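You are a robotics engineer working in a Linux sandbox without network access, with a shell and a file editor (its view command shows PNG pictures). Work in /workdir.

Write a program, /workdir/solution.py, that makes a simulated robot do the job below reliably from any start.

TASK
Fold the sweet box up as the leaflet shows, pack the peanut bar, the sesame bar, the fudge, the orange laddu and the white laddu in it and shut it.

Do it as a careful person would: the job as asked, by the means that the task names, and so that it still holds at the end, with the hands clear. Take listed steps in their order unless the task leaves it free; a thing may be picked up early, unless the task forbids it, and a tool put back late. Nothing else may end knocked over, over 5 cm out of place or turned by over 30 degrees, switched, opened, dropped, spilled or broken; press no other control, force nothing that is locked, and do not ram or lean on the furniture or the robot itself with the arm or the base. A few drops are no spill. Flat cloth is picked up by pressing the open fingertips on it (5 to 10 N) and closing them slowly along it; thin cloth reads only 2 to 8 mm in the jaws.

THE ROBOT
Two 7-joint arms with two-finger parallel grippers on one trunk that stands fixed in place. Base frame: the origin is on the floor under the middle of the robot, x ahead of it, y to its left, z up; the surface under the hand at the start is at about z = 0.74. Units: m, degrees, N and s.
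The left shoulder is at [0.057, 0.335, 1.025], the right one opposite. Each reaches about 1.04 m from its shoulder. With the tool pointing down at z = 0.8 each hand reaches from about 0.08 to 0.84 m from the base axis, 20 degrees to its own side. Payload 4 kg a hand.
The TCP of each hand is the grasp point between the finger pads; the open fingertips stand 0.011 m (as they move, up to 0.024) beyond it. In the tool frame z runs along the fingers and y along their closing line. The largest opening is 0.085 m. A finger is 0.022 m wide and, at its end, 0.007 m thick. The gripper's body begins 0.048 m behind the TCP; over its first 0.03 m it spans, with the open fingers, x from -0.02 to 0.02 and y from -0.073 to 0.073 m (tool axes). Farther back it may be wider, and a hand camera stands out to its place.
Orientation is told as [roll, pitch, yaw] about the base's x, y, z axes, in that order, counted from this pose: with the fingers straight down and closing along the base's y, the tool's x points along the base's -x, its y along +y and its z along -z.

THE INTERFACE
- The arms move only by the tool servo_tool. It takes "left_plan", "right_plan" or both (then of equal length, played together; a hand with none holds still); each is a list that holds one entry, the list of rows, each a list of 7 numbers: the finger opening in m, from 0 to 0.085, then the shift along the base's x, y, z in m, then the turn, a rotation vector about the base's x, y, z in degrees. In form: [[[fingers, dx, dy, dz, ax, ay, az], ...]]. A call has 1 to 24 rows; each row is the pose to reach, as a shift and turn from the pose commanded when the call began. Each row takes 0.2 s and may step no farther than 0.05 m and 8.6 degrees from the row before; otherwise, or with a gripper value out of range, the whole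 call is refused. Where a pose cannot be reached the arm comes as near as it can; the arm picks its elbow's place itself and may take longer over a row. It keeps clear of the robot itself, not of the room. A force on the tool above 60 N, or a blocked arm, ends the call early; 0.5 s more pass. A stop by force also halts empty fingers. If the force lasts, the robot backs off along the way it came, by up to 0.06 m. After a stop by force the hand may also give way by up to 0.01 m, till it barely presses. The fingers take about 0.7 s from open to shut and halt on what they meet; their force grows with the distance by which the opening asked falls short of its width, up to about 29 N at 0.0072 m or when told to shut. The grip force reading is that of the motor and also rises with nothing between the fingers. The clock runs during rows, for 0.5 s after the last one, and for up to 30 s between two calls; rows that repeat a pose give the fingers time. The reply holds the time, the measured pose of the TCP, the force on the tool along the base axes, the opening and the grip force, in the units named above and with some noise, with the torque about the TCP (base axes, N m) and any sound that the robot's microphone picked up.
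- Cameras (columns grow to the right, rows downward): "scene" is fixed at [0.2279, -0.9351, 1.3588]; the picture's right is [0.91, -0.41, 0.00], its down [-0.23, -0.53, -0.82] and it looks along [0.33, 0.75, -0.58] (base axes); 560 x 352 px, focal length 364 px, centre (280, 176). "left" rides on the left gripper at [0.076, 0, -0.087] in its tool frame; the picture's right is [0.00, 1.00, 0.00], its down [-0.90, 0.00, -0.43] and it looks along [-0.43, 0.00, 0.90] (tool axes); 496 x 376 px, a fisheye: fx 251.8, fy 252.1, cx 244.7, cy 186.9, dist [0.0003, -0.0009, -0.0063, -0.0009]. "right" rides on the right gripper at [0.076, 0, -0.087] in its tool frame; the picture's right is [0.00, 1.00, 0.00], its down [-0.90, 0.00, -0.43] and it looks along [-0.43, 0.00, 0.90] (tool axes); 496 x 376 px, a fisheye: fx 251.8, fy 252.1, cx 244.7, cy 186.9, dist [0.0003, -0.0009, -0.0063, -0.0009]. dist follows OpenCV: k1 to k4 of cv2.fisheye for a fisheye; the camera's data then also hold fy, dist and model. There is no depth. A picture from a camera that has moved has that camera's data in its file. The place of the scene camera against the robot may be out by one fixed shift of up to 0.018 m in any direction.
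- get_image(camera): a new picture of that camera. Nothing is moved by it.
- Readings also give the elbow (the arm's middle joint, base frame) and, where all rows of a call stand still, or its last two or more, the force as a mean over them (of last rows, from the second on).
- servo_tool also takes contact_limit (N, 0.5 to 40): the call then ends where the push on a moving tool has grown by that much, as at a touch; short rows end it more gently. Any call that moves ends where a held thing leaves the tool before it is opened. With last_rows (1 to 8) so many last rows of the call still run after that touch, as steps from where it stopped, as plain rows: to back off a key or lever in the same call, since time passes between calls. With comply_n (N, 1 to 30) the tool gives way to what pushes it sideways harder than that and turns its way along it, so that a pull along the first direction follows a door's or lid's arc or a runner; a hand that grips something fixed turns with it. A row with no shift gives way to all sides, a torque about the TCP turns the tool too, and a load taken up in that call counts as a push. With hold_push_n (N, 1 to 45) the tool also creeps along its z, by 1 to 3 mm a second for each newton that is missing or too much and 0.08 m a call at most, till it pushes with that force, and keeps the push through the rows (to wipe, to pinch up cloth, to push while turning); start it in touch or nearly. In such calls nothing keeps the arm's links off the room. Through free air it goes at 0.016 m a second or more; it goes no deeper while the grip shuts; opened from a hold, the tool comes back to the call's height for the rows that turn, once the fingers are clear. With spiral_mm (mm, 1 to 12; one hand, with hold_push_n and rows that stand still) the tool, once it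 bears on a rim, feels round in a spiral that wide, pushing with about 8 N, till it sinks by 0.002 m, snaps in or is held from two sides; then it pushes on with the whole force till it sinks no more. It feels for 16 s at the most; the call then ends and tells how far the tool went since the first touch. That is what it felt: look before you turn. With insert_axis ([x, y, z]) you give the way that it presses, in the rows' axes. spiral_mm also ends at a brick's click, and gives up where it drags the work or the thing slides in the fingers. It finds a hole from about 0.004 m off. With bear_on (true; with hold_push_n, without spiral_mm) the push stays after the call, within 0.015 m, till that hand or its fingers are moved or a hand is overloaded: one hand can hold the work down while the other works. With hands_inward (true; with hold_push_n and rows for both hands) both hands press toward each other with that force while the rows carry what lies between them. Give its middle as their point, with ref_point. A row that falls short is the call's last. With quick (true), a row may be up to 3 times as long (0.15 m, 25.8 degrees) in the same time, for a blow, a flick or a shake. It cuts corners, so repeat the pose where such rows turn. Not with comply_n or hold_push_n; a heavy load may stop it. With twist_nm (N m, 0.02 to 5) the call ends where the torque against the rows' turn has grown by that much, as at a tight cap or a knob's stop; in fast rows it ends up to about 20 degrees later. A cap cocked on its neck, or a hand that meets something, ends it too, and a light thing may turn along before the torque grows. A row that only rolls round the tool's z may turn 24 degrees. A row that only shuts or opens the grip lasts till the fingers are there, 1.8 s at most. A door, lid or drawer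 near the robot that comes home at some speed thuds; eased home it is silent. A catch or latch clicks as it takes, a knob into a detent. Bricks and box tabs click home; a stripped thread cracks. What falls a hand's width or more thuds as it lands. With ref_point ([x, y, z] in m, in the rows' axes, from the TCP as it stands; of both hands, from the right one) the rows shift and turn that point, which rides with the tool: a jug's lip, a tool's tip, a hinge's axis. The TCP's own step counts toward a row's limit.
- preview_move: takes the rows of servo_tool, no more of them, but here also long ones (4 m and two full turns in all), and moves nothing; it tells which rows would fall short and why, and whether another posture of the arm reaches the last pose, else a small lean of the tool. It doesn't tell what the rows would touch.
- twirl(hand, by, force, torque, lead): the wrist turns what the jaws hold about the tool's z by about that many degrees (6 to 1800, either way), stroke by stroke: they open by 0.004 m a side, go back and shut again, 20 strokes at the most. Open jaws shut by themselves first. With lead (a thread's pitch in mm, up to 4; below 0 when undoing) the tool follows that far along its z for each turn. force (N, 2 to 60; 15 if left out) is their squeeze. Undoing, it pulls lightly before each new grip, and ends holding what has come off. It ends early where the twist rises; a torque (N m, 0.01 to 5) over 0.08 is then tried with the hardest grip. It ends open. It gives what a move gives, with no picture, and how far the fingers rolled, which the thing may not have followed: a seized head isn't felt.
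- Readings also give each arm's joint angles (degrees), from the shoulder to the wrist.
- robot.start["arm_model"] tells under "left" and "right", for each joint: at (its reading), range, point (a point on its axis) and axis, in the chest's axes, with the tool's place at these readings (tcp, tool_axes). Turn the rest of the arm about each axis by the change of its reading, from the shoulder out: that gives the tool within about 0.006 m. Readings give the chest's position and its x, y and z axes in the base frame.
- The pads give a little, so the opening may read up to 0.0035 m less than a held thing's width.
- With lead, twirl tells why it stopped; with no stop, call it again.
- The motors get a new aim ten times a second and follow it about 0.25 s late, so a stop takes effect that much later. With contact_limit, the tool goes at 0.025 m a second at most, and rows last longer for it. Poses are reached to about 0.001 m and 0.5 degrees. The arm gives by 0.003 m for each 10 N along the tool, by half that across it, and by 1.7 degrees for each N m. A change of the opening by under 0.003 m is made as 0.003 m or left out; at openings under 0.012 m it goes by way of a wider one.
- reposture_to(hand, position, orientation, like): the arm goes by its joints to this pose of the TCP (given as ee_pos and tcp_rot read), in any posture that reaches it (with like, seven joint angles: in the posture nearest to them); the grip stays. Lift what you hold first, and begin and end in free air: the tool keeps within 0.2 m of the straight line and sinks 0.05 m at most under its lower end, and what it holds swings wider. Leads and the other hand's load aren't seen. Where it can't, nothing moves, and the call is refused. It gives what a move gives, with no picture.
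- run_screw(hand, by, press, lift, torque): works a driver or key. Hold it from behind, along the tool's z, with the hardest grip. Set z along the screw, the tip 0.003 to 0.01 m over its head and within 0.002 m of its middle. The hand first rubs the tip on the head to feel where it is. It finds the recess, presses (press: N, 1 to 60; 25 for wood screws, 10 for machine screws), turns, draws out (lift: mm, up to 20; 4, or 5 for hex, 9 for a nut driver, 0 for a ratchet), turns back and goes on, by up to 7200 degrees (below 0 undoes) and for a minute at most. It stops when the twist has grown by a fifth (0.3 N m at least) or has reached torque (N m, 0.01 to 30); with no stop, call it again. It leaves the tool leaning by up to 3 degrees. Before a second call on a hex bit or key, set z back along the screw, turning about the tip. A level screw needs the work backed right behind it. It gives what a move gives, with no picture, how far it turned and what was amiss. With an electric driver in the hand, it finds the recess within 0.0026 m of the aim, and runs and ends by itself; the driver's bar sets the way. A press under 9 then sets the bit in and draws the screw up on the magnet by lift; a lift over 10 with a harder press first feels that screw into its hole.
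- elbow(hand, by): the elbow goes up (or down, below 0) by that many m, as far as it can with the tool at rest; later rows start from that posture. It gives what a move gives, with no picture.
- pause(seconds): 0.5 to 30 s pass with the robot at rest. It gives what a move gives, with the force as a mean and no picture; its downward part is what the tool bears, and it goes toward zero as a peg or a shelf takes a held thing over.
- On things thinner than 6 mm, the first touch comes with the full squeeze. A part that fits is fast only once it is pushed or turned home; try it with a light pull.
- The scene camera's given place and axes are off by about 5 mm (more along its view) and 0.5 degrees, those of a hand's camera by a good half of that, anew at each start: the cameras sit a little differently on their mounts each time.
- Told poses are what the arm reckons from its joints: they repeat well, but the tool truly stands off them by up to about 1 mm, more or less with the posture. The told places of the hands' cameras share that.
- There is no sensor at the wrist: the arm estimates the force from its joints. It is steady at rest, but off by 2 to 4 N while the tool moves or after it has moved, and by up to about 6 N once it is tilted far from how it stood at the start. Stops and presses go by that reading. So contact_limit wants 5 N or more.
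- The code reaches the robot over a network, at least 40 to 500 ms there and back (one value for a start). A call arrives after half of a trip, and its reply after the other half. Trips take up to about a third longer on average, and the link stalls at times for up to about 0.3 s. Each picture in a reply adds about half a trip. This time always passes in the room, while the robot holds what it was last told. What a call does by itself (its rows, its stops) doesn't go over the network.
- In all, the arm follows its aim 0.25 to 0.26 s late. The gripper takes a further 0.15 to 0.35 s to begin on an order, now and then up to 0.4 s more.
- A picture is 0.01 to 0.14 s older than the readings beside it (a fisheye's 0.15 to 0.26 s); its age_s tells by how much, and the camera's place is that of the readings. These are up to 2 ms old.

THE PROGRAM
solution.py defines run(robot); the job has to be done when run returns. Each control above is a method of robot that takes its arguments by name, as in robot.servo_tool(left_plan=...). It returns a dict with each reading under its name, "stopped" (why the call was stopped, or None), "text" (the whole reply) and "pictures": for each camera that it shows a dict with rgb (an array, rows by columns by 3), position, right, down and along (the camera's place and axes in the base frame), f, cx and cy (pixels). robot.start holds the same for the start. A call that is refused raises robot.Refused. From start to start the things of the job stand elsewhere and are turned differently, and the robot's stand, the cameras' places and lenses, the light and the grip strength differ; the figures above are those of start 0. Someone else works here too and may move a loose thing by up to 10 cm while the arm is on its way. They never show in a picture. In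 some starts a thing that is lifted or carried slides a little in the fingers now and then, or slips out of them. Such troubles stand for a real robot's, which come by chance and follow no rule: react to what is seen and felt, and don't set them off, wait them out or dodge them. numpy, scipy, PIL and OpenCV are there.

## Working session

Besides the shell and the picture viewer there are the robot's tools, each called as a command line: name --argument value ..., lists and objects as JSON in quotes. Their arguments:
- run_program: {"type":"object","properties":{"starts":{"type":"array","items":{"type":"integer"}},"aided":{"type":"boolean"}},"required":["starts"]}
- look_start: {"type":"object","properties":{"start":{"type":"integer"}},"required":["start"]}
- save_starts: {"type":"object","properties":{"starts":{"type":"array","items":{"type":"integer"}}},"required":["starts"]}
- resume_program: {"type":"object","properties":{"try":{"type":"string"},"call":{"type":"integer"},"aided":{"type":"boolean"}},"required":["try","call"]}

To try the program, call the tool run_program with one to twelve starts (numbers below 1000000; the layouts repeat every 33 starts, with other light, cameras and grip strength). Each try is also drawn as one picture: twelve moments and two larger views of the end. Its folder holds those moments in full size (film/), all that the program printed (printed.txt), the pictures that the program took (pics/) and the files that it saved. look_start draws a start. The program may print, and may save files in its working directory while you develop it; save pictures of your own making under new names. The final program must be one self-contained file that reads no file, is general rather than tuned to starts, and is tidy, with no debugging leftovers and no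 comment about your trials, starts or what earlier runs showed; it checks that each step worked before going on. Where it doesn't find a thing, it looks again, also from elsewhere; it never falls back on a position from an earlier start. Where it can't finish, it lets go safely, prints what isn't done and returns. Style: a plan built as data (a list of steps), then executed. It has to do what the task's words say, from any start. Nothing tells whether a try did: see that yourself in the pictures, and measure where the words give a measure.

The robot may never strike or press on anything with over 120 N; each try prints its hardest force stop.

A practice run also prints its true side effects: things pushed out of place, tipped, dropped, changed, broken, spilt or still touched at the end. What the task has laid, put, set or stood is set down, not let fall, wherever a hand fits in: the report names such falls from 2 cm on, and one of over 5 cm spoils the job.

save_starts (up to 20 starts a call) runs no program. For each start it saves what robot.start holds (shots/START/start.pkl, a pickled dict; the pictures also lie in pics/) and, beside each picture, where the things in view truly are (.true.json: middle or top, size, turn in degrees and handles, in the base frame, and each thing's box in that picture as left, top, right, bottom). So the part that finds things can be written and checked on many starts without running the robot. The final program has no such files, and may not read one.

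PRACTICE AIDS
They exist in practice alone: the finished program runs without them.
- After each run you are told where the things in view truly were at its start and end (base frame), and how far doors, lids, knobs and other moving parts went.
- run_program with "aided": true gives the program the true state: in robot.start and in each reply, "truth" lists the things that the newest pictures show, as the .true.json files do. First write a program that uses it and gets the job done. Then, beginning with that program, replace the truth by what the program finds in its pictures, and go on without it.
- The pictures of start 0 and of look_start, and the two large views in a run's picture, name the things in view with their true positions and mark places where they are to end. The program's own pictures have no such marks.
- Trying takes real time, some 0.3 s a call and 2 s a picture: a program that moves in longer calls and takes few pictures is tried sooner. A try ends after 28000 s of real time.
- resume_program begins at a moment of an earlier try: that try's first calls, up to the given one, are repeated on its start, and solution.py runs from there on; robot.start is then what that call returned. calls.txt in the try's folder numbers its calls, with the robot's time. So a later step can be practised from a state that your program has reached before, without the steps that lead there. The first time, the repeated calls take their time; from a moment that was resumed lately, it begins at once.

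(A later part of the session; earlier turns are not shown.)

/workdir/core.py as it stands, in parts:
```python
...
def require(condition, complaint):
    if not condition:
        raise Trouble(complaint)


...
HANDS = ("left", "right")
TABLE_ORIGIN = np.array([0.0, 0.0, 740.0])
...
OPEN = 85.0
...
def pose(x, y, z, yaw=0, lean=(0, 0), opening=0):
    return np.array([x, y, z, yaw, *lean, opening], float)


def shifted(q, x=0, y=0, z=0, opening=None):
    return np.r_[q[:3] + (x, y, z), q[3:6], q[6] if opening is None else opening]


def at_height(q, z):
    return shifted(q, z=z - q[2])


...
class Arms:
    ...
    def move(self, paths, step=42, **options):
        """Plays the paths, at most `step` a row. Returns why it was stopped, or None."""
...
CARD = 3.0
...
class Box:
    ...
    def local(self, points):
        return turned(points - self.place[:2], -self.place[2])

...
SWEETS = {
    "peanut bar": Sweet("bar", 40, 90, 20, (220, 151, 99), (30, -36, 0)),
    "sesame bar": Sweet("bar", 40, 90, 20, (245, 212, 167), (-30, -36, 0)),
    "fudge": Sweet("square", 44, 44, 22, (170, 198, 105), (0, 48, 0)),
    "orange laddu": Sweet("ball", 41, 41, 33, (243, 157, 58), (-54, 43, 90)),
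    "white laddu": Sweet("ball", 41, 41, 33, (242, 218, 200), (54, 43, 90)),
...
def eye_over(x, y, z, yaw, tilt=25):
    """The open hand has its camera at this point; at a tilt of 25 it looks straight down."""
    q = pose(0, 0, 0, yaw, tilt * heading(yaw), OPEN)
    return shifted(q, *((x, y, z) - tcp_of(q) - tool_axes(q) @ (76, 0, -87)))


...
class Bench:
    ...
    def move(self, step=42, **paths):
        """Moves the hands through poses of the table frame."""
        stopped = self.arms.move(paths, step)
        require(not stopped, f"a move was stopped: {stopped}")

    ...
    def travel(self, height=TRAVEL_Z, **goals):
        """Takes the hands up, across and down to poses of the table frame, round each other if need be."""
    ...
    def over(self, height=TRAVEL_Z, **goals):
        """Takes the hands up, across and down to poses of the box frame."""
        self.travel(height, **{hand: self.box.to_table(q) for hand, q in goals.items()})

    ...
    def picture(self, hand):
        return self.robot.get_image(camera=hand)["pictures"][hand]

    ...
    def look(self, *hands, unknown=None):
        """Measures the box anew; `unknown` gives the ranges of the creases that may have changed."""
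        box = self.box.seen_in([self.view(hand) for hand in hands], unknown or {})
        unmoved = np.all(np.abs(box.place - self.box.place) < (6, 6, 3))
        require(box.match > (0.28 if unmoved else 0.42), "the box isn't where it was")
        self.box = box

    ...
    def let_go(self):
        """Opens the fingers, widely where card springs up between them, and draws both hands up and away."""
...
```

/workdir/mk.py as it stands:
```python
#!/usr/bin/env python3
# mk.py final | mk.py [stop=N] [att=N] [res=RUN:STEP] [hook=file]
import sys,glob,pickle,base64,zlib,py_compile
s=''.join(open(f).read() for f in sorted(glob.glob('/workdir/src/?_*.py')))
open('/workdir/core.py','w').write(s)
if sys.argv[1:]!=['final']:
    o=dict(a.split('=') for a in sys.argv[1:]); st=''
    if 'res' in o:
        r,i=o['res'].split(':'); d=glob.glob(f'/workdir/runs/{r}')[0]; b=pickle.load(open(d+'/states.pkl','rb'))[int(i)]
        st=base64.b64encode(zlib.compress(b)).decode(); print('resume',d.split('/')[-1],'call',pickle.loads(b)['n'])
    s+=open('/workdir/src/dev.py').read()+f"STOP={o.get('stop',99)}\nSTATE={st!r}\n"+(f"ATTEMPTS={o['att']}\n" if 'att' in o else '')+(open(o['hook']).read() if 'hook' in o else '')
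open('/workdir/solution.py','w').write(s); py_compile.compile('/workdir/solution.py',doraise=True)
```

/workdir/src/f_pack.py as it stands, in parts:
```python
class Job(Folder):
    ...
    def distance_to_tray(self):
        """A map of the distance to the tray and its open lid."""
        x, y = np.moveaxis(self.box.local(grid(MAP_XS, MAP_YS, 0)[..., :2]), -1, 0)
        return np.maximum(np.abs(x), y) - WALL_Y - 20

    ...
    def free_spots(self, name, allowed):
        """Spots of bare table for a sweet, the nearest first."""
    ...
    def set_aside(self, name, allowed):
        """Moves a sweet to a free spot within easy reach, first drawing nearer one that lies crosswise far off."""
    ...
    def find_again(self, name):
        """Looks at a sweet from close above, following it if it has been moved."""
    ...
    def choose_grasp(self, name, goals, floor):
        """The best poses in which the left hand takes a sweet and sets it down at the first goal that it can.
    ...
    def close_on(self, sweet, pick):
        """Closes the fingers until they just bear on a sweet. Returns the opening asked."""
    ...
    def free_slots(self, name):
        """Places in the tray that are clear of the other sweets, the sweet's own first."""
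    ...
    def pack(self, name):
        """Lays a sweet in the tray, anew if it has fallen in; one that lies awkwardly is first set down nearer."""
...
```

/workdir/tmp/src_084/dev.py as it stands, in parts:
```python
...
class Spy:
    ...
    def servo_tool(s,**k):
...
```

resume_program --try "084_start133" --call 303 --aided true

```text
start 133: the program crashed; ended at 532 s after 3 calls; force stops 0; side effects: wj sesame was dropped, not set down; sesame bar was let fall 7 cm into its place; picture: runs/086_start133/film.png
truly, at the start (base frame, m): sweet box middle [0.596, -0.326, 0.741], turned 172.0 degrees; peanut bar middle [0.62, 0.061, 0.75], turned 104.0 degrees; sweet box inside top [0.596, -0.328, 0.743], turned 172.0 degrees; sesame bar middle [0.528, 0.067, 0.75], turned -9.0 degrees; fudge middle [0.634, 0.146, 0.751], turned 8.0 degrees; orange laddu middle [0.517, 0.189, 0.756], turned -37.0 degrees; white laddu middle [0.756, 0.044, 0.756], turned -58.0 degrees; sweet box right side middle [0.48, -0.31, 0.741], turned to 0.0 degrees (shut 90.0, open 0.0); sweet box right front ear middle [0.496, -0.189, 0.741], turned to -0.0 degrees (shut 90.0, open 0.0); sweet box right back ear middle [0.463, -0.431, 0.741], turned to 0.0 degrees (shut 90.0, open 0.0); sweet box front wall middle [0.612, -0.205, 0.741], turned to -0.0 degrees (shut 90.0, open 0.0); sweet box back wall middle [0.579, -0.447, 0.741], turned to -0.0 degrees (shut 90.0, open 0.0); sweet box wall top middle [0.616, -0.177, 0.741], turned to -0.0 degrees (shut 90.0, open 0.0); sweet box inner wall middle [0.62, -0.148, 0.741], turned to 0.0 degrees (shut 90.0, open 0.0); sweet box right lid wing middle [0.457, -0.552, 0.741], turned to 0.0 degrees (shut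 90.0, open 0.0); sweet box left side middle [0.712, -0.342, 0.741], turned to 0.0 degrees (shut 90.0, open 0.0)
truly, at the end (base frame, m): sweet box middle [0.522, -0.153, 0.741], turned -180.0 degrees; peanut bar middle [0.551, -0.19, 0.753], turned 0.0 degrees; sweet box inside top [0.522, -0.154, 0.743], turned -180.0 degrees; sesame bar middle [0.493, -0.117, 0.753], turned 0.0 degrees; fudge middle [0.634, 0.146, 0.751], turned 8.0 degrees; orange laddu middle [0.517, 0.189, 0.756], turned -37.0 degrees; white laddu middle [0.756, 0.044, 0.756], turned -58.0 degrees; sweet box right back ear middle [0.459, -0.246, 0.767], turned to 89.6 degrees (shut 90.0, open 0.0); sweet box right side middle [0.43, -0.153, 0.767], turned to 89.7 degrees (shut 90.0, open 0.0); sweet box back wall middle [0.522, -0.272, 0.753], turned to 26.7 degrees (shut 90.0, open 0.0); sweet box left back ear middle [0.585, -0.246, 0.767], turned to 89.2 degrees (shut 90.0, open 0.0); sweet box lid flap middle [0.522, -0.464, 0.869], turned to 43.6 degrees (shut 90.0, open 0.0); sweet box left side middle [0.613, -0.152, 0.767], turned to 89.7 degrees (shut 90.0, open 0.0); sweet box wall top middle [0.522, -0.059, 0.792], turned to 93.2 degrees (shut 90.0, open 0.0); sweet box inner wall middle [0.522, -0.063, 0.767], turned to 85.9 degrees (shut 90.0, open 0.0); sweet box front wall middle [0.522, -0.056, 0.767], turned to 89.5 degrees (shut 90.0, open 0.0)
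truly, parts that move: sweet box right side turns from 90 (shut) to 0 (open) degrees: 0 at the start, 0 to 89.7 on the way, 89.7 at the end; sweet box right front ear turns from 90 (shut) to 0 (open) degrees: -0 at the start, -0 to -0 on the way, -0 at the end; sweet box right back ear turns from 90 (shut) to 0 (open) degrees: 0 at the start, 0 to 89.6 on the way, 89.6 at the end; sweet box front wall turns from 90 (shut) to 0 (open) degrees: -0 at the start, -0 to 89.5 on the way, 89.5 at the end; sweet box back wall turns from 90 (shut) to 0 (open) degrees: -0 at the start, -0 to 26.7 on the way, 26.7 at the end; sweet box wall top turns from 90 (shut) to 0 (open) degrees: -0 at the start, -0 to 93.3 on the way, 93.2 at the end; sweet box inner wall turns from 90 (shut) to 0 (open) degrees: 0 at the start, 0 to 85.9 on the way, 85.9 at the end; sweet box right lid wing turns from 90 (shut) to 0 (open) degrees: 0 at the start, 0 to 93.1 on the way, 93.1 at the end
t: 526.8
left_ee_pos: [0.4906, -0.1893, 0.8014]
left_tcp_rot: [0.1, -0.1, 90.2]
left_contact_force: [-1.9, -0.8, 0.3]
left_moment: [0.04, -0.02, 0.22]
left_width: 0.0388
left_gripper_force: 0.1
left_joint angles: [43.0, 65.7, -22.9, 44.3, 21.8, 73.1, 30.3]
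left_elbow: [0.344, 0.0729, 1.2]
right_ee_pos: [0.521, -0.4307, 0.9915]
right_tcp_rot: [0.1, -0.3, 179.8]
right_contact_force: [0.9, -0.9, -1.1]
right_moment: [0.14, 0.24, -0.03]
right_width: 0.0448
right_gripper_force: 0.0
right_joint angles: [-16.1, 25.1, -5.7, 84.6, 2.8, 70.6, 9.9]
right_elbow: [0.229, -0.3852, 1.4061]
left joints allow a turn about the tool's z of: [150.0, -230.0]
chest position: [-0.0, 0.0001, 1.0249]
chest axes: [[1.0, 0.0, 0.0], [0.0, 1.0, 0.0], [0.0, 0.0, 1.0]]
0.0388 0.1 [-2.0, -0.8, 0.3]
0.0388 0.1 [-2.0, -0.9, 0.3]
0.0388 0.1 [-1.9, -0.9, 0.3]
diagnosis only
```

```bash
cd /workdir && cat > solution.py <<'E'
def run(robot):
    def show(r):
        T={t['name']:t for t in r.get('truth') or []}
        print(r['t'],r['left_ee_pos'][2],r["left_width"],r["left_gripper_force"],T.get('sesame bar',{}).get('centre'),r['stopped'])
    g=0.0387
    show(robot.servo_tool(left_plan=[[[g,0,0,0.03,0,0,0]]]))
    for i in range(14):
        show(robot.servo_tool(left_plan=[[[g,0,0,0,0,0,0]]]))
    raise SystemExit("diagnosis only")
E
```

```text
(no output)
```

resume_program --try "084_start133" --call 302 --aided true

```text
start 133: the program crashed; ended at 538 s after 15 calls; force stops 0; side effects: sesame bar was let fall 2 cm into its place; picture: runs/087_start133/film.png
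truly, at the start (base frame, m): sweet box middle [0.596, -0.326, 0.741], turned 172.0 degrees; peanut bar middle [0.62, 0.061, 0.75], turned 104.0 degrees; sweet box inside top [0.596, -0.328, 0.743], turned 172.0 degrees; sesame bar middle [0.528, 0.067, 0.75], turned -9.0 degrees; fudge middle [0.634, 0.146, 0.751], turned 8.0 degrees; orange laddu middle [0.517, 0.189, 0.756], turned -37.0 degrees; white laddu middle [0.756, 0.044, 0.756], turned -58.0 degrees; sweet box right side middle [0.48, -0.31, 0.741], turned to 0.0 degrees (shut 90.0, open 0.0); sweet box right front ear middle [0.496, -0.189, 0.741], turned to -0.0 degrees (shut 90.0, open 0.0); sweet box right back ear middle [0.463, -0.431, 0.741], turned to 0.0 degrees (shut 90.0, open 0.0); sweet box front wall middle [0.612, -0.205, 0.741], turned to -0.0 degrees (shut 90.0, open 0.0); sweet box back wall middle [0.579, -0.447, 0.741], turned to -0.0 degrees (shut 90.0, open 0.0); sweet box wall top middle [0.616, -0.177, 0.741], turned to -0.0 degrees (shut 90.0, open 0.0); sweet box inner wall middle [0.62, -0.148, 0.741], turned to 0.0 degrees (shut 90.0, open 0.0); sweet box right lid wing middle [0.457, -0.552, 0.741], turned to 0.0 degrees (shut 90.0, open 0.0); sweet box left side middle [0.712, -0.342, 0.741], turned to 0.0 degrees (shut 90.0, open 0.0)
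truly, at the end (base frame, m): sweet box middle [0.522, -0.153, 0.741], turned -180.0 degrees; peanut bar middle [0.55, -0.19, 0.753], turned 0.0 degrees; sweet box inside top [0.522, -0.154, 0.743], turned -180.0 degrees; sesame bar middle [0.524, 0.068, 0.75], turned -9.0 degrees; fudge middle [0.634, 0.146, 0.751], turned 8.0 degrees; orange laddu middle [0.517, 0.189, 0.756], turned -37.0 degrees; white laddu middle [0.756, 0.044, 0.756], turned -58.0 degrees; sweet box lid flap middle [0.522, -0.463, 0.87], turned to 43.6 degrees (shut 90.0, open 0.0); sweet box wall top middle [0.522, -0.059, 0.792], turned to 93.3 degrees (shut 90.0, open 0.0); sweet box front wall middle [0.522, -0.056, 0.767], turned to 89.5 degrees (shut 90.0, open 0.0); sweet box inner wall middle [0.522, -0.063, 0.767], turned to 85.9 degrees (shut 90.0, open 0.0); sweet box left front ear middle [0.584, -0.059, 0.767], turned to 89.6 degrees (shut 90.0, open 0.0); sweet box lid middle [0.522, -0.376, 0.808], turned to 0.9 degrees (shut 90.0, open 0.0); sweet box right lid wing middle [0.436, -0.369, 0.827], turned to 93.1 degrees (shut 90.0, open 0.0); sweet box left lid wing middle [0.609, -0.369, 0.827], turned to 89.8 degrees (shut 90.0, open 0.0); sweet box left side middle [0.613, -0.152, 0.767], turned to 89.7 degrees (shut 90.0, open 0.0)
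truly, parts that move: sweet box right side turns from 90 (shut) to 0 (open) degrees: 0 at the start, 0 to 0 on the way, 0 at the end; sweet box right front ear turns from 90 (shut) to 0 (open) degrees: -0 at the start, -0 to -0 on the way, -0 at the end; sweet box right back ear turns from 90 (shut) to 0 (open) degrees: 0 at the start, 0 to 0 on the way, 0 at the end; sweet box front wall turns from 90 (shut) to 0 (open) degrees: -0 at the start, -0 to 89.5 on the way, 89.5 at the end; sweet box back wall turns from 90 (shut) to 0 (open) degrees: -0 at the start, -0 to -0 on the way, -0 at the end; sweet box wall top turns from 90 (shut) to 0 (open) degrees: -0 at the start, -0 to 93.3 on the way, 93.3 at the end; sweet box inner wall turns from 90 (shut) to 0 (open) degrees: 0 at the start, 0 to 85.9 on the way, 85.9 at the end; sweet box right lid wing turns from 90 (shut) to 0 (open) degrees: 0 at the start, 0 to 93.1 on the way, 93.1 at the end
524.4 0.7993 0.0468 2.0 [0.526, 0.068, 0.752] None
525.4 0.7994 0.0388 0.2 [0.524, 0.068, 0.75] None
526.3 0.7993 0.0388 0.0 [0.524, 0.068, 0.75] None
527.3 0.7994 0.0388 0.2 [0.524, 0.068, 0.75] None
528.3 0.7994 0.0388 0.0 [0.524, 0.068, 0.75] None
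529.2 0.7994 0.0388 0.1 [0.524, 0.068, 0.75] None
530.2 0.7994 0.0388 0.1 [0.524, 0.068, 0.75] None
531.2 0.7994 0.0388 0.2 [0.524, 0.068, 0.75] None
532.1 0.7994 0.0388 0.1 [0.524, 0.068, 0.75] None
533.1 0.7994 0.0388 0.0 [0.524, 0.068, 0.75] None
534.1 0.7994 0.0388 0.1 [0.524, 0.068, 0.75] None
535.1 0.7994 0.0388 0.0 [0.524, 0.068, 0.75] None
536.0 0.7994 0.0388 0.0 [0.524, 0.068, 0.75] None
537.0 0.7994 0.0388 0.1 [0.524, 0.068, 0.75] None
538.0 0.7994 0.0388 0.0 [0.524, 0.068, 0.75] None
diagnosis only
```

```bash
cd /workdir && ls -d runs/083*; for d in runs/083*; do echo $d; grep -E "^(XX|== DONE)" $d/log.txt | cut -c1-100; done; cat src/d_paths.py | sed -n '/^def eye_over/,$p' | head -70
```

```text
runs/083_start1001
runs/083_start1010
runs/083_start991
runs/083_start996
runs/083_start1001
XX staged drop peanut bar 0 1 12
XX 294 pack the peanut bar: the peanut bar hasn't arrived
XX staged drop sesame bar 0.3 5 17
XX 348 pack the sesame bar: the sesame bar hasn't arrived
XX staged drop fudge 0 1 10
XX 403 pack the fudge: the fudge hasn't arrived
XX staged drop orange laddu 0.9 10 13
XX 436 pack the orange laddu: the orange laddu hasn't arrived
XX 449 pack the orange laddu: the fingers came down on the orange laddu
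XX staged drop white laddu 0.15 2 16
XX 492 pack the white laddu: the white laddu hasn't arrived
== DONE t 897
runs/083_start1010
XX staged drop peanut bar 0.3 2 8
XX 38 clear the work place: the peanut bar hasn't arrived
XX staged drop white laddu 0 1 12
XX 73 clear the work place: the white laddu hasn't arrived
XX 349 pack the peanut bar: the peanut bar has been moved
XX staged drop peanut bar 0.9 15 19
XX 382 pack the peanut bar: the peanut bar hasn't arrived
XX staged drop sesame bar 0.15 1 9
XX 448 pack the sesame bar: the sesame bar hasn't arrived
XX staged drop fudge 0 1 13
XX 499 pack the fudge: the fudge hasn't arrived
XX staged drop orange laddu 0.3 4 15
XX 539 pack the orange laddu: the orange laddu hasn't arrived
XX staged drop white laddu 0 1 14
XX 580 pack the white laddu: the white laddu hasn't arrived
== DONE t 1025
runs/083_start991
XX staged drop peanut bar 0.9 7 10
XX 34 clear the work place: the peanut bar hasn't arrived
XX staged drop peanut bar 0.15 3 18
XX 307 pack the peanut bar: the peanut bar hasn't arrived
XX staged drop sesame bar 0 1 13
XX 346 pack the sesame bar: the sesame bar hasn't arrived
XX staged drop fudge 0.3 4 14
XX 389 pack the fudge: the fudge hasn't arrived
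XX staged drop orange laddu 0 1 15
XX 428 pack the orange laddu: the orange laddu hasn't arrived
XX staged drop white laddu 0.9 10 13
== DONE t 815
runs/083_start996
XX staged drop fudge 0 1 10
XX 35 clear the work place: the fudge hasn't arrived
XX staged drop orange laddu 0.9 7 10
XX 67 clear the work place: the orange laddu hasn't arrived
XX 276 crease the far wing: the far wing slipped off the finger
XX staged drop peanut bar 0.15 1 8
XX 379 pack the peanut bar: the peanut bar hasn't arrived
XX staged drop sesame bar 0 1 16
XX 442 pack the sesame bar: the sesame bar hasn't arrived
XX staged drop fudge 0.3 4 14
XX 486 pack the fudge: the fudge hasn't arrived
XX staged drop orange laddu 0 1 11
XX 527 pack the orange laddu: the orange laddu hasn't arrived
XX staged drop white laddu 0.9 8 11
XX 564 pack the white laddu: the white laddu hasn't arrived
XX 586 pack the white laddu: nothing is between the fingers
XX 608 pack the white laddu: nothing is between the fingers
XX 642 pack the white laddu: not found: white laddu
XX FAILED
def eye_over(x, y, z, yaw, tilt=25):
    """The open hand has its camera at this point; at a tilt of 25 it looks straight down."""
    q = pose(0, 0, 0, yaw, tilt * heading(yaw), OPEN)
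    return shifted(q, *((x, y, z) - tcp_of(q) - tool_axes(q) @ (76, 0, -87)))


def looking_at(hand, x, y, z):
    """The open hand looks at a spot of the table from this height, as straight down as its shoulder allows."""
    yaw = 180 * np.sign(SHOULDER[hand][1])
    poses = [eye_over(x + z * sin(slant) / cos(slant), y, z, yaw, 25 - slant) for slant in sweep(0, 30, 2)]
    return next((q for q in poses if shoulder_bend(hand, q) > 12), poses[-1])


def hand_points(q):
    """Points on the fingers, their links and the camera."""
    half = q[6] / 2
    profile = [(11, half + out, back) for out in (0, 7) for back in (0, 12, 24, 37)]
    profile += [(14, half + 16, 41), (14, half + 25, 45), (14, 45 + 0.66 * half, 50), (38, 45, 85)]
    points = [(x * across, side * y, -back) for x, y, back in profile for across in (-1, 0, 1) for side in (-1, 1)]
    points += [(92, y, -92) for y in (-45, -22, 0, 22, 45)]
    return np.array(points) @ tool_axes(q).T + q[:3]


def room_around(q, obstacles):
    """How near the hand passes by the obstacles' top points as it comes straight down to this pose."""
    apart = hand_points(q)[:, None] - obstacles[np.linalg.norm(obstacles[:, :2] - q[:2], axis=1) < 160]
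    return np.min(np.linalg.norm(apart[..., :2], axis=2)[apart[..., 2] < 2], initial=99)
```

```bash
cd /workdir && sed -n '/^class View/,/^class Box/p' src/b_box.py | head -90; grep -n "^def \|^class \|^[A-Z_]* *=" src/b_box.py | cut -c1-110; sed -n '/^def around/,/^def [b-q]/p' src/d_paths.py | head -50
```

```text
class View:
    """A picture of a hand's fisheye camera, its colours balanced on the table's wood."""

    def __init__(self, hand, picture, gain, errors):
        self.hand = hand
        self.picture = picture
        self.correct(errors)
        self.rgb = picture["rgb"].astype(np.float32) * gain
        red, green, blue = cv2.split(cv2.GaussianBlur(self.rgb, (0, 0), 0.7))
        self.yellowness = green - blue
        self.card = ((green - blue > 0.33 * green + 8) & (green < 1.1 * red)).astype(np.float32)
        smooth = cv2.morphologyEx(self.yellowness, cv2.MORPH_CLOSE, disc(6))
        seam = (self.yellowness < 0.65 * smooth) * cv2.morphologyEx(self.card, cv2.MORPH_CLOSE, disc(6))
        self.cut = self.card + 8 * cv2.GaussianBlur(seam, (0, 0), 2.5)
        self.wood = ((red > 1.17 * green) & (red < 1.9 * green) & (blue > 0.62 * green)
                     & (red > 50) & (green < 165)).astype(np.float32)
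        black = ((red < 1.3 * blue + 4) & (red < 75)).astype(np.uint8)
        black = cv2.dilate(cv2.morphologyEx(black, cv2.MORPH_OPEN, disc(3)), disc(4))
        self.clear = 1 - black.astype(np.float32)

    def correct(self, errors):
        picture = self.picture
        axes = np.array([picture["right"], picture["down"], picture["along"]])
        self.at = 1000 * np.array(picture["position"]) - TABLE_ORIGIN + errors[:3] @ axes
        self.axes = rotation(errors[3:6]) @ axes
        self.focal = np.array([picture["f"], picture["fy"]]) * (1 + errors[6] / 100)
        self.centre = np.array([picture["cx"], picture["cy"]])
        self.spread = errors[7]

    def distortion(self, angle):
        return np.polyval([*self.picture["dist"][::-1], 1], angle ** 2)

    def project(self, points):
        seen = (points - self.at) @ self.axes.T
        aside = np.hypot(seen[..., 0], seen[..., 1]) + 1e-9
        angle = np.minimum(np.arctan2(aside, seen[..., 2]), 1.5)
        return seen[..., :2] * (angle * self.distortion(angle) / aside)[..., None] * self.focal + self.centre

    def rays(self, pixels):
        flat = (pixels - self.centre) / self.focal
        radius = np.linalg.norm(flat, axis=1) + 1e-9
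        angle = radius
        for _ in range(4):
            angle = radius / self.distortion(np.minimum(angle, 1.5))
        return np.c_[flat * (np.sin(angle) / radius)[:, None], np.cos(angle)] @ self.axes


def colour_gain(hand, pictures):
    """The factors that give the table the same colour in every camera and light."""
    colours = []
    for picture in pictures:
        view = View(hand, picture, np.ones(3, np.float32), np.zeros(8))
        pixels = view.project(grid(sweep(530, 760, 6), sweep(-650, 380, 6), 0))
        colours.append(sample(view.rgb, pixels)[np.linalg.norm(pixels - view.centre, axis=-1) < 220])
    colours = np.concatenate(colours)
    red, green, blue = colours.T
    wood = (red > 1.15 * green) & (red > 60) & (blue > 0.55 * green)
    require(wood.sum() > 100, "the table isn't in view")
    return WOOD / np.median(colours[wood], axis=0)


def near_edge(views):
    """The x at which the floor gives way to the table's redder wood."""
    xs, steps = sweep(250, 618, 4), 0
    for view in views:
        pixels = view.project(grid(xs, sweep(-650, 520, 4), 0))
        rgb, bare = sample(view.rgb, pixels) + 1, sample(view.clear * (1 - view.card), pixels) > 0.9
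        redness = np.clip(rgb[..., 0] / rgb[..., 1], 1.1, 1.35)
        steps += np.sum((redness[3:] - redness[:-3]) * bare[3:] * bare[:-3], axis=1)
    return xs[np.argmax(steps)] + 5


def card_evidence(views, points):
    """How much the views speak for card at these points (above 0) or against it."""
    votes, count = 0, 0
    for view in views:
        pixels = view.project(points)
        clear = sample(view.clear, pixels)
        votes, count = votes + clear * (2 * sample(view.card, pixels) - 1), count + clear
    return (votes + 0.4 * np.abs(votes)) / np.maximum(count, 1)


# ----------------------------------------------------------------- the box

CARD = 3.0
SIDE_X, EAR_Y, WALL_Y = 91.5, 93.3, 96.6
WALL_HEIGHT, LID_LENGTH, FLAP_LENGTH = 51.0, 183.0, 42.0

# A panel of the flat blank hangs on its parent by a crease through `hinge`, and lies toward `out`.
Panel = namedtuple("Panel", "parent hinge out outline")
3:WOOD = np.array([128.0, 88.0, 70.0], np.float32)
5:CAMERA_DOUBT = np.array([3.0, 3.0, 4.0, 0.4, 0.4, 0.4, 0.6, 0.5])
8:def sample(image, pixels, outside=0):
13:def disc(radius):
17:def grid(xs, ys, z):
21:class View:
68:def colour_gain(hand, pictures):
82:def near_edge(views):
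93:def card_evidence(views, points):
105:CARD = 3.0
113:def mirrored(outline, sx=-1, sy=1):
117:def symmetric(half):
121:def make_panels():
144:PANELS = make_panels()
145:NAMES = list(PANELS)
146:CREASES = NAMES[1:]
147:HELD_BY_TABS = {"near side": 89.0, "far side": 89.0, "near front ear": 89.0, "far front ear": 89.0,
153:def make_panel_map():
162:def make_rim():
176:PANEL_MAP = make_panel_map()
180:def family(name):
185:class Box:
def around(sweet, place, floor, yaw, tilt, spare):
    """The pads are centred on both sides of a sweet, so that it doesn't swing between them."""
    ahead = FINGER_HALF_WIDTH * sin(tilt)
    z = floor + max(6 + abs(ahead), 10 if sweet.shape == "ball" else 0)
    return pose(*(place[:2] - ahead * heading(yaw)), z, yaw, tilt * heading(yaw), sweet.width + spare)


def eye_over(x, y, z, yaw, tilt=25):
```

```bash
cd /workdir
ls -d runs/082*; python3 - <<'E'
import pickle
o=pickle.load(open('/workdir/runs/083_start996/out.pkl','rb'))
for p in o['pics'][-22:-20]:
    for t in p['truth']:
        if 'laddu' in t['name'] or 'sesame' in t['name']: print(p['n'],t)
E
```

```text
runs/082_start1001
runs/082_start1010
runs/082_start1016
runs/082_start19
runs/082_start6
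runs/082_start91
591 {'name': 'sesame bar', 'centre': [0.487, -0.2, 0.753], 'size': [0.04, 0.09, 0.02], 'yaw': -180.0, 'tilt': 0, 'foot_top_z': [0.743, 0.762]}
591 {'name': 'orange laddu', 'centre': [0.464, -0.119, 0.759], 'size': [0.041, 0.041, 0.033], 'yaw': 5.0, 'tilt': 0, 'foot_top_z': [0.743, 0.776]}
591 {'name': 'white laddu', 'centre': [0.585, -0.097, 0.759], 'size': [0.041, 0.041, 0.033], 'yaw': -11.0, 'tilt': 0, 'foot_top_z': [0.743, 0.776]}
593 {'name': 'sesame bar', 'centre': [0.487, -0.2, 0.753], 'size': [0.04, 0.09, 0.02], 'yaw': -180.0, 'tilt': 0, 'foot_top_z': [0.743, 0.762]}
593 {'name': 'orange laddu', 'centre': [0.464, -0.119, 0.759], 'size': [0.041, 0.041, 0.033], 'yaw': 5.0, 'tilt': 0, 'foot_top_z': [0.743, 0.776]}
593 {'name': 'white laddu', 'centre': [0.585, -0.097, 0.759], 'size': [0.041, 0.041, 0.033], 'yaw': -11.0, 'tilt': 0, 'foot_top_z': [0.743, 0.776]}
```

```bash
cd /workdir && cat > h9.py <<'E'
def truth_of(job,spy,name):
    t={t['name']:t for t in spy.last.get('truth') or []}.get(name)
    if t is None: return None
    c=np.array(t['centre'])*1000-TABLE_ORIGIN
    return np.r_[c[:2],t['yaw']],c[2],t['tilt'],np.array(t['foot_top_z'])*1000-740
def HOOK(job,spy):
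    seed=int(abs(job.box.place[1])*1000)%1000; rng=np.random.default_rng(seed)
    job.over(left=eye_over(10, 40, 200, 160, 15), right=pose(0, -277, 230, -180, opening=45)); job.look(*HANDS)
    for name,sweet in SWEETS.items():
        job.find_again(name)
        ys=(np.array([125,100,78,55]) if sweet.shape=='bar' else np.array([108,88,70]))+rng.uniform(-9,9)
        for y in ys:
            try:
                place,z,tilt,_=truth_of(job,spy,name); job.sweets[name]=place
                if job.box.local(place[:2])[1]<160 or tilt>10:
                    spot=job.free_spots(name,job.distance_to_tray())[0]
                    ob=job.obstacles; job.obstacles=lambda n:ob(n)-(0,0,max(z-sweet.height/2,0))
                    g=job.choose_grasp(name,[np.r_[spot,0]],0); del job.obstacles
                    require(g,'no grasp'); pick,put,_=g; pick=shifted(pick,z=max(z-sweet.height/2,0))
                    job.travel(left=shifted(pick,z=40)); job.arms.move({'left':[pick]},12,contact_limit=8); pick=job.arms.aim['left']
                    try: grip=job.close_on(sweet,pick)
                    except Trouble: grip=15; job.move(left=[shifted(pick,opening=grip)]*5)
                    job.arms.move({'left':[shifted(at_height(q,110),opening=grip) for q in (pick,put)]+[shifted(put,z=45,opening=grip)]},30)
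                    job.arms.move({'left':[shifted(put,z=.5,opening=grip)]},12,contact_limit=8)
                    down=shifted(job.arms.aim['left'],opening=put[6]); job.move(25,left=[down]*3+[at_height(down,60),shifted(at_height(down,90),opening=OPEN)]); job.picture('left')
                    place,z,tilt,_=truth_of(job,spy,name); job.sweets[name]=place; spy.p('DD reset',name,(place[:2]-spot).round(),round(z),tilt)
                g=job.choose_grasp(name,itertools.islice(job.free_slots(name),9),CARD)
                if not g:
                    job.set_aside(name,job.distance_to_tray()); job.find_again(name); g=job.choose_grasp(name,itertools.islice(job.free_slots(name),9),CARD)
                require(g,'no grasp'); pick,put,goal=g
                job.travel(left=shifted(pick,z=36)); job.arms.move({'left':[pick]},12,contact_limit=8)
                grip=job.close_on(sweet,pick)
                P=[shifted(q,z=70,opening=grip) for q in np.linspace(pick,put,int(np.linalg.norm((put-pick)[:2])/4)+2)]
                k=int(np.argmin([abs(job.box.local(q[:2])[1]-y) for q in P])); q=P[k]
                job.arms.move({'left':[P[0],P[0],q,q]},35)
                job.arms.move({'left':[shifted(q,opening=grip+8)]*2+[shifted(P[-1],opening=grip+8)]*2},30)
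                job.arms.move({'left':[at_height(job.arms.aim['left'],110)]})
                ns=[]
                for e in (eye_over(0,92,220,90,10),eye_over(40,120,260,125,10),eye_over(-30,60,220,160,10)):
                    job.over(left=e); job.picture('left'); ns.append(spy.n)
                place,z,tilt,ft=truth_of(job,spy,name)
                spy.p('DD drop',name,round(y),'->',job.box.local(place[:2]).round(),'yaw',place[2],'z',round(z),'tilt',tilt,ft.round(),'pics',*ns)
            except Trouble as t:
                spy.p('DD trouble',name,t); job.let_go(); job.over(left=eye_over(0,92,220,90,10)); job.picture('left'); break
        try:
            job.sweets[name]=truth_of(job,spy,name)[0]; job.pack(name)
        except Trouble as t: spy.p('DD pack trouble',name,t); job.let_go()
E
python3 - <<'E'
import pickle
for r in ('082_start6','082_start91','082_start1016','082_start19'):
    S=pickle.load(open(f'/workdir/runs/{r}/states.pkl','rb')); s=pickle.loads(S[21]); print(r,s['what'],s['n'])
E
./mk.py stop=21 res=082_start6:21 hook=h9.py
```

```text
082_start6 pack the peanut bar 291
082_start91 pack the peanut bar 265
082_start1016 pack the peanut bar 263
082_start19 pack the peanut bar 269
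resume 082_start6 call 291
```

resume_program --try "082_start6" --call 291 --aided true

```text
start 6: the program ran to its end; ended at 809 s after 153 calls; force stops 0; side effects: none; picture: runs/088_start6/film.png
truly, at the start (base frame, m): sweet box middle [0.632, -0.28, 0.741], turned 166.0 degrees; peanut bar middle [0.779, 0.12, 0.75], turned -14.0 degrees; sweet box inside top [0.632, -0.281, 0.743], turned 166.0 degrees; sesame bar middle [0.544, 0.156, 0.75], turned 136.0 degrees; fudge middle [0.58, -0.016, 0.751], turned -50.0 degrees; orange laddu middle [0.454, -0.078, 0.756], turned -30.0 degrees; white laddu middle [0.71, 0.001, 0.756], turned -29.0 degrees; sweet box right side middle [0.518, -0.252, 0.741], turned to 0.0 degrees (shut 90.0, open 0.0); sweet box right front ear middle [0.548, -0.133, 0.741], turned to -0.0 degrees (shut 90.0, open 0.0); sweet box right back ear middle [0.489, -0.37, 0.741], turned to 0.0 degrees (shut 90.0, open 0.0); sweet box front wall middle [0.661, -0.161, 0.741], turned to -0.0 degrees (shut 90.0, open 0.0); sweet box wall top middle [0.668, -0.133, 0.741], turned to -0.0 degrees (shut 90.0, open 0.0); sweet box inner wall middle [0.675, -0.105, 0.741], turned to 0.0 degrees (shut 90.0, open 0.0); sweet box back wall middle [0.603, -0.398, 0.741], turned to -0.0 degrees (shut 90.0, open 0.0); sweet box right lid wing middle [0.47, -0.49, 0.741], turned to 0.0 degrees (shut 90.0, open 0.0)
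truly, at the end (base frame, m): 
truly, parts that move: sweet box right side turns from 90 (shut) to 0 (open) degrees: 0 at the start, 0 to 161.5 on the way, 89.2 at the end; sweet box right front ear turns from 90 (shut) to 0 (open) degrees: -0 at the start, -78.9 to 132.7 on the way, 89.6 at the end; sweet box right back ear turns from 90 (shut) to 0 (open) degrees: 0 at the start, -78.9 to 172 on the way, 89.6 at the end; sweet box front wall turns from 90 (shut) to 0 (open) degrees: -0 at the start, -0 to 91.4 on the way, 89.4 at the end; sweet box wall top turns from 90 (shut) to 0 (open) degrees: -0 at the start, -0 to 90.9 on the way, 88.4 at the end; sweet box inner wall turns from 90 (shut) to 0 (open) degrees: 0 at the start, 0 to 117 on the way, 90.7 at the end; sweet box back wall turns from 90 (shut) to 0 (open) degrees: -0 at the start, -0.7 to 28.7 on the way, 28 at the end; sweet box right lid wing turns from 90 (shut) to 0 (open) degrees: 0 at the start, 0 to 172 on the way, 95.8 at the end
```

```bash
cd /workdir && grep -E "^(DD|XX)" -A0 runs/088_start6/log.txt | grep -v '^--' | cut -c1-150; tail -5 runs/088_start6/log.txt | cut -c1-200
```

```text
DD drop peanut bar 117 -> [150. 131.] yaw 53.0 z 10 tilt 180 [ 0. 19.] pics 317 319 321
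DD trouble peanut bar no grasp
DD drop sesame bar 122 -> [  6. 115.] yaw 169.0 z 45 tilt 52 [ 0. 89.] pics 368 370 372
DD reset sesame bar [ 1. -6.] 10 0
DD drop sesame bar 97 -> [ 11. 106.] yaw -180.0 z 45 tilt 69 [ 0. 91.] pics 388 390 392
DD trouble sesame bar no grasp
DD pack trouble sesame bar not found: sesame bar
DD drop fudge 106 -> [ 91. 188.] yaw 44.0 z 11 tilt 180 [ 0. 22.] pics 431 433 435
XX Traceback (most recent call last):
  File "solution.py", line 1861, in HOOK
    place,z,tilt,_=truth_of(job,spy,name); job.sweets[name]=place; spy.p('DD reset',name,(place[:2]-spot).round(),round(z),tilt)
    ^^^^^^^^^^^^^^
TypeError: cannot unpack non-iterable NoneType object
```

```bash
cd /workdir && cat mt.py; python3 mt.py 088_start6 319,368,370,388,390,431; tail -22 runs/088_start6/log.txt | head -14 | cut -c1-150
```

```text
import pickle,cv2,sys,numpy as np
P=pickle.load(open(f'/workdir/runs/{sys.argv[1]}/out.pkl','rb'))['pics']
if len(sys.argv)>2: P=[p for p in P if str(p['n']) in sys.argv[2].split(',')]
ims=[]
for p in P:
    im=cv2.resize(p['pic']['rgb'][:,:,::-1].copy(),(496,376)); cv2.putText(im,str(p['n']),(5,22),0,.7,(0,0,255),2); ims.append(im)
while len(ims)%3: ims.append(ims[0]*0)
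cv2.imwrite('/workdir/tmp/m.png',np.vstack([np.hstack(ims[i:i+3]) for i in range(0,len(ims),3)]))
  429 HOOK:31 t781 L-0,37,110
  430 HOOK:34 t783 L-0,150,110
  432 HOOK:34 t786 L7,167,150
  434 HOOK:34 t788 L-84,80,110
DD drop fudge 106 -> [ 91. 188.] yaw 44.0 z 11 tilt 180 [ 0. 22.] pics 431 433 435
  436 HOOK:14 t792 L91,189,46
  437 HOOK:14 t794 L91,188,6
  438 close_on:5 t796 L91,188,6 w43.9 g0
  439 close_on:5 t798 L91,188,7 w43.7 g1
  440 close_on:5 t800 L91,188,7 w43.7 g1
  441 HOOK:17 t803 L113,212,51
  442 HOOK:18 t806 L112,212,7
  443 HOOK:19 t809 L112,212,90
XX Traceback (most recent call last):
```

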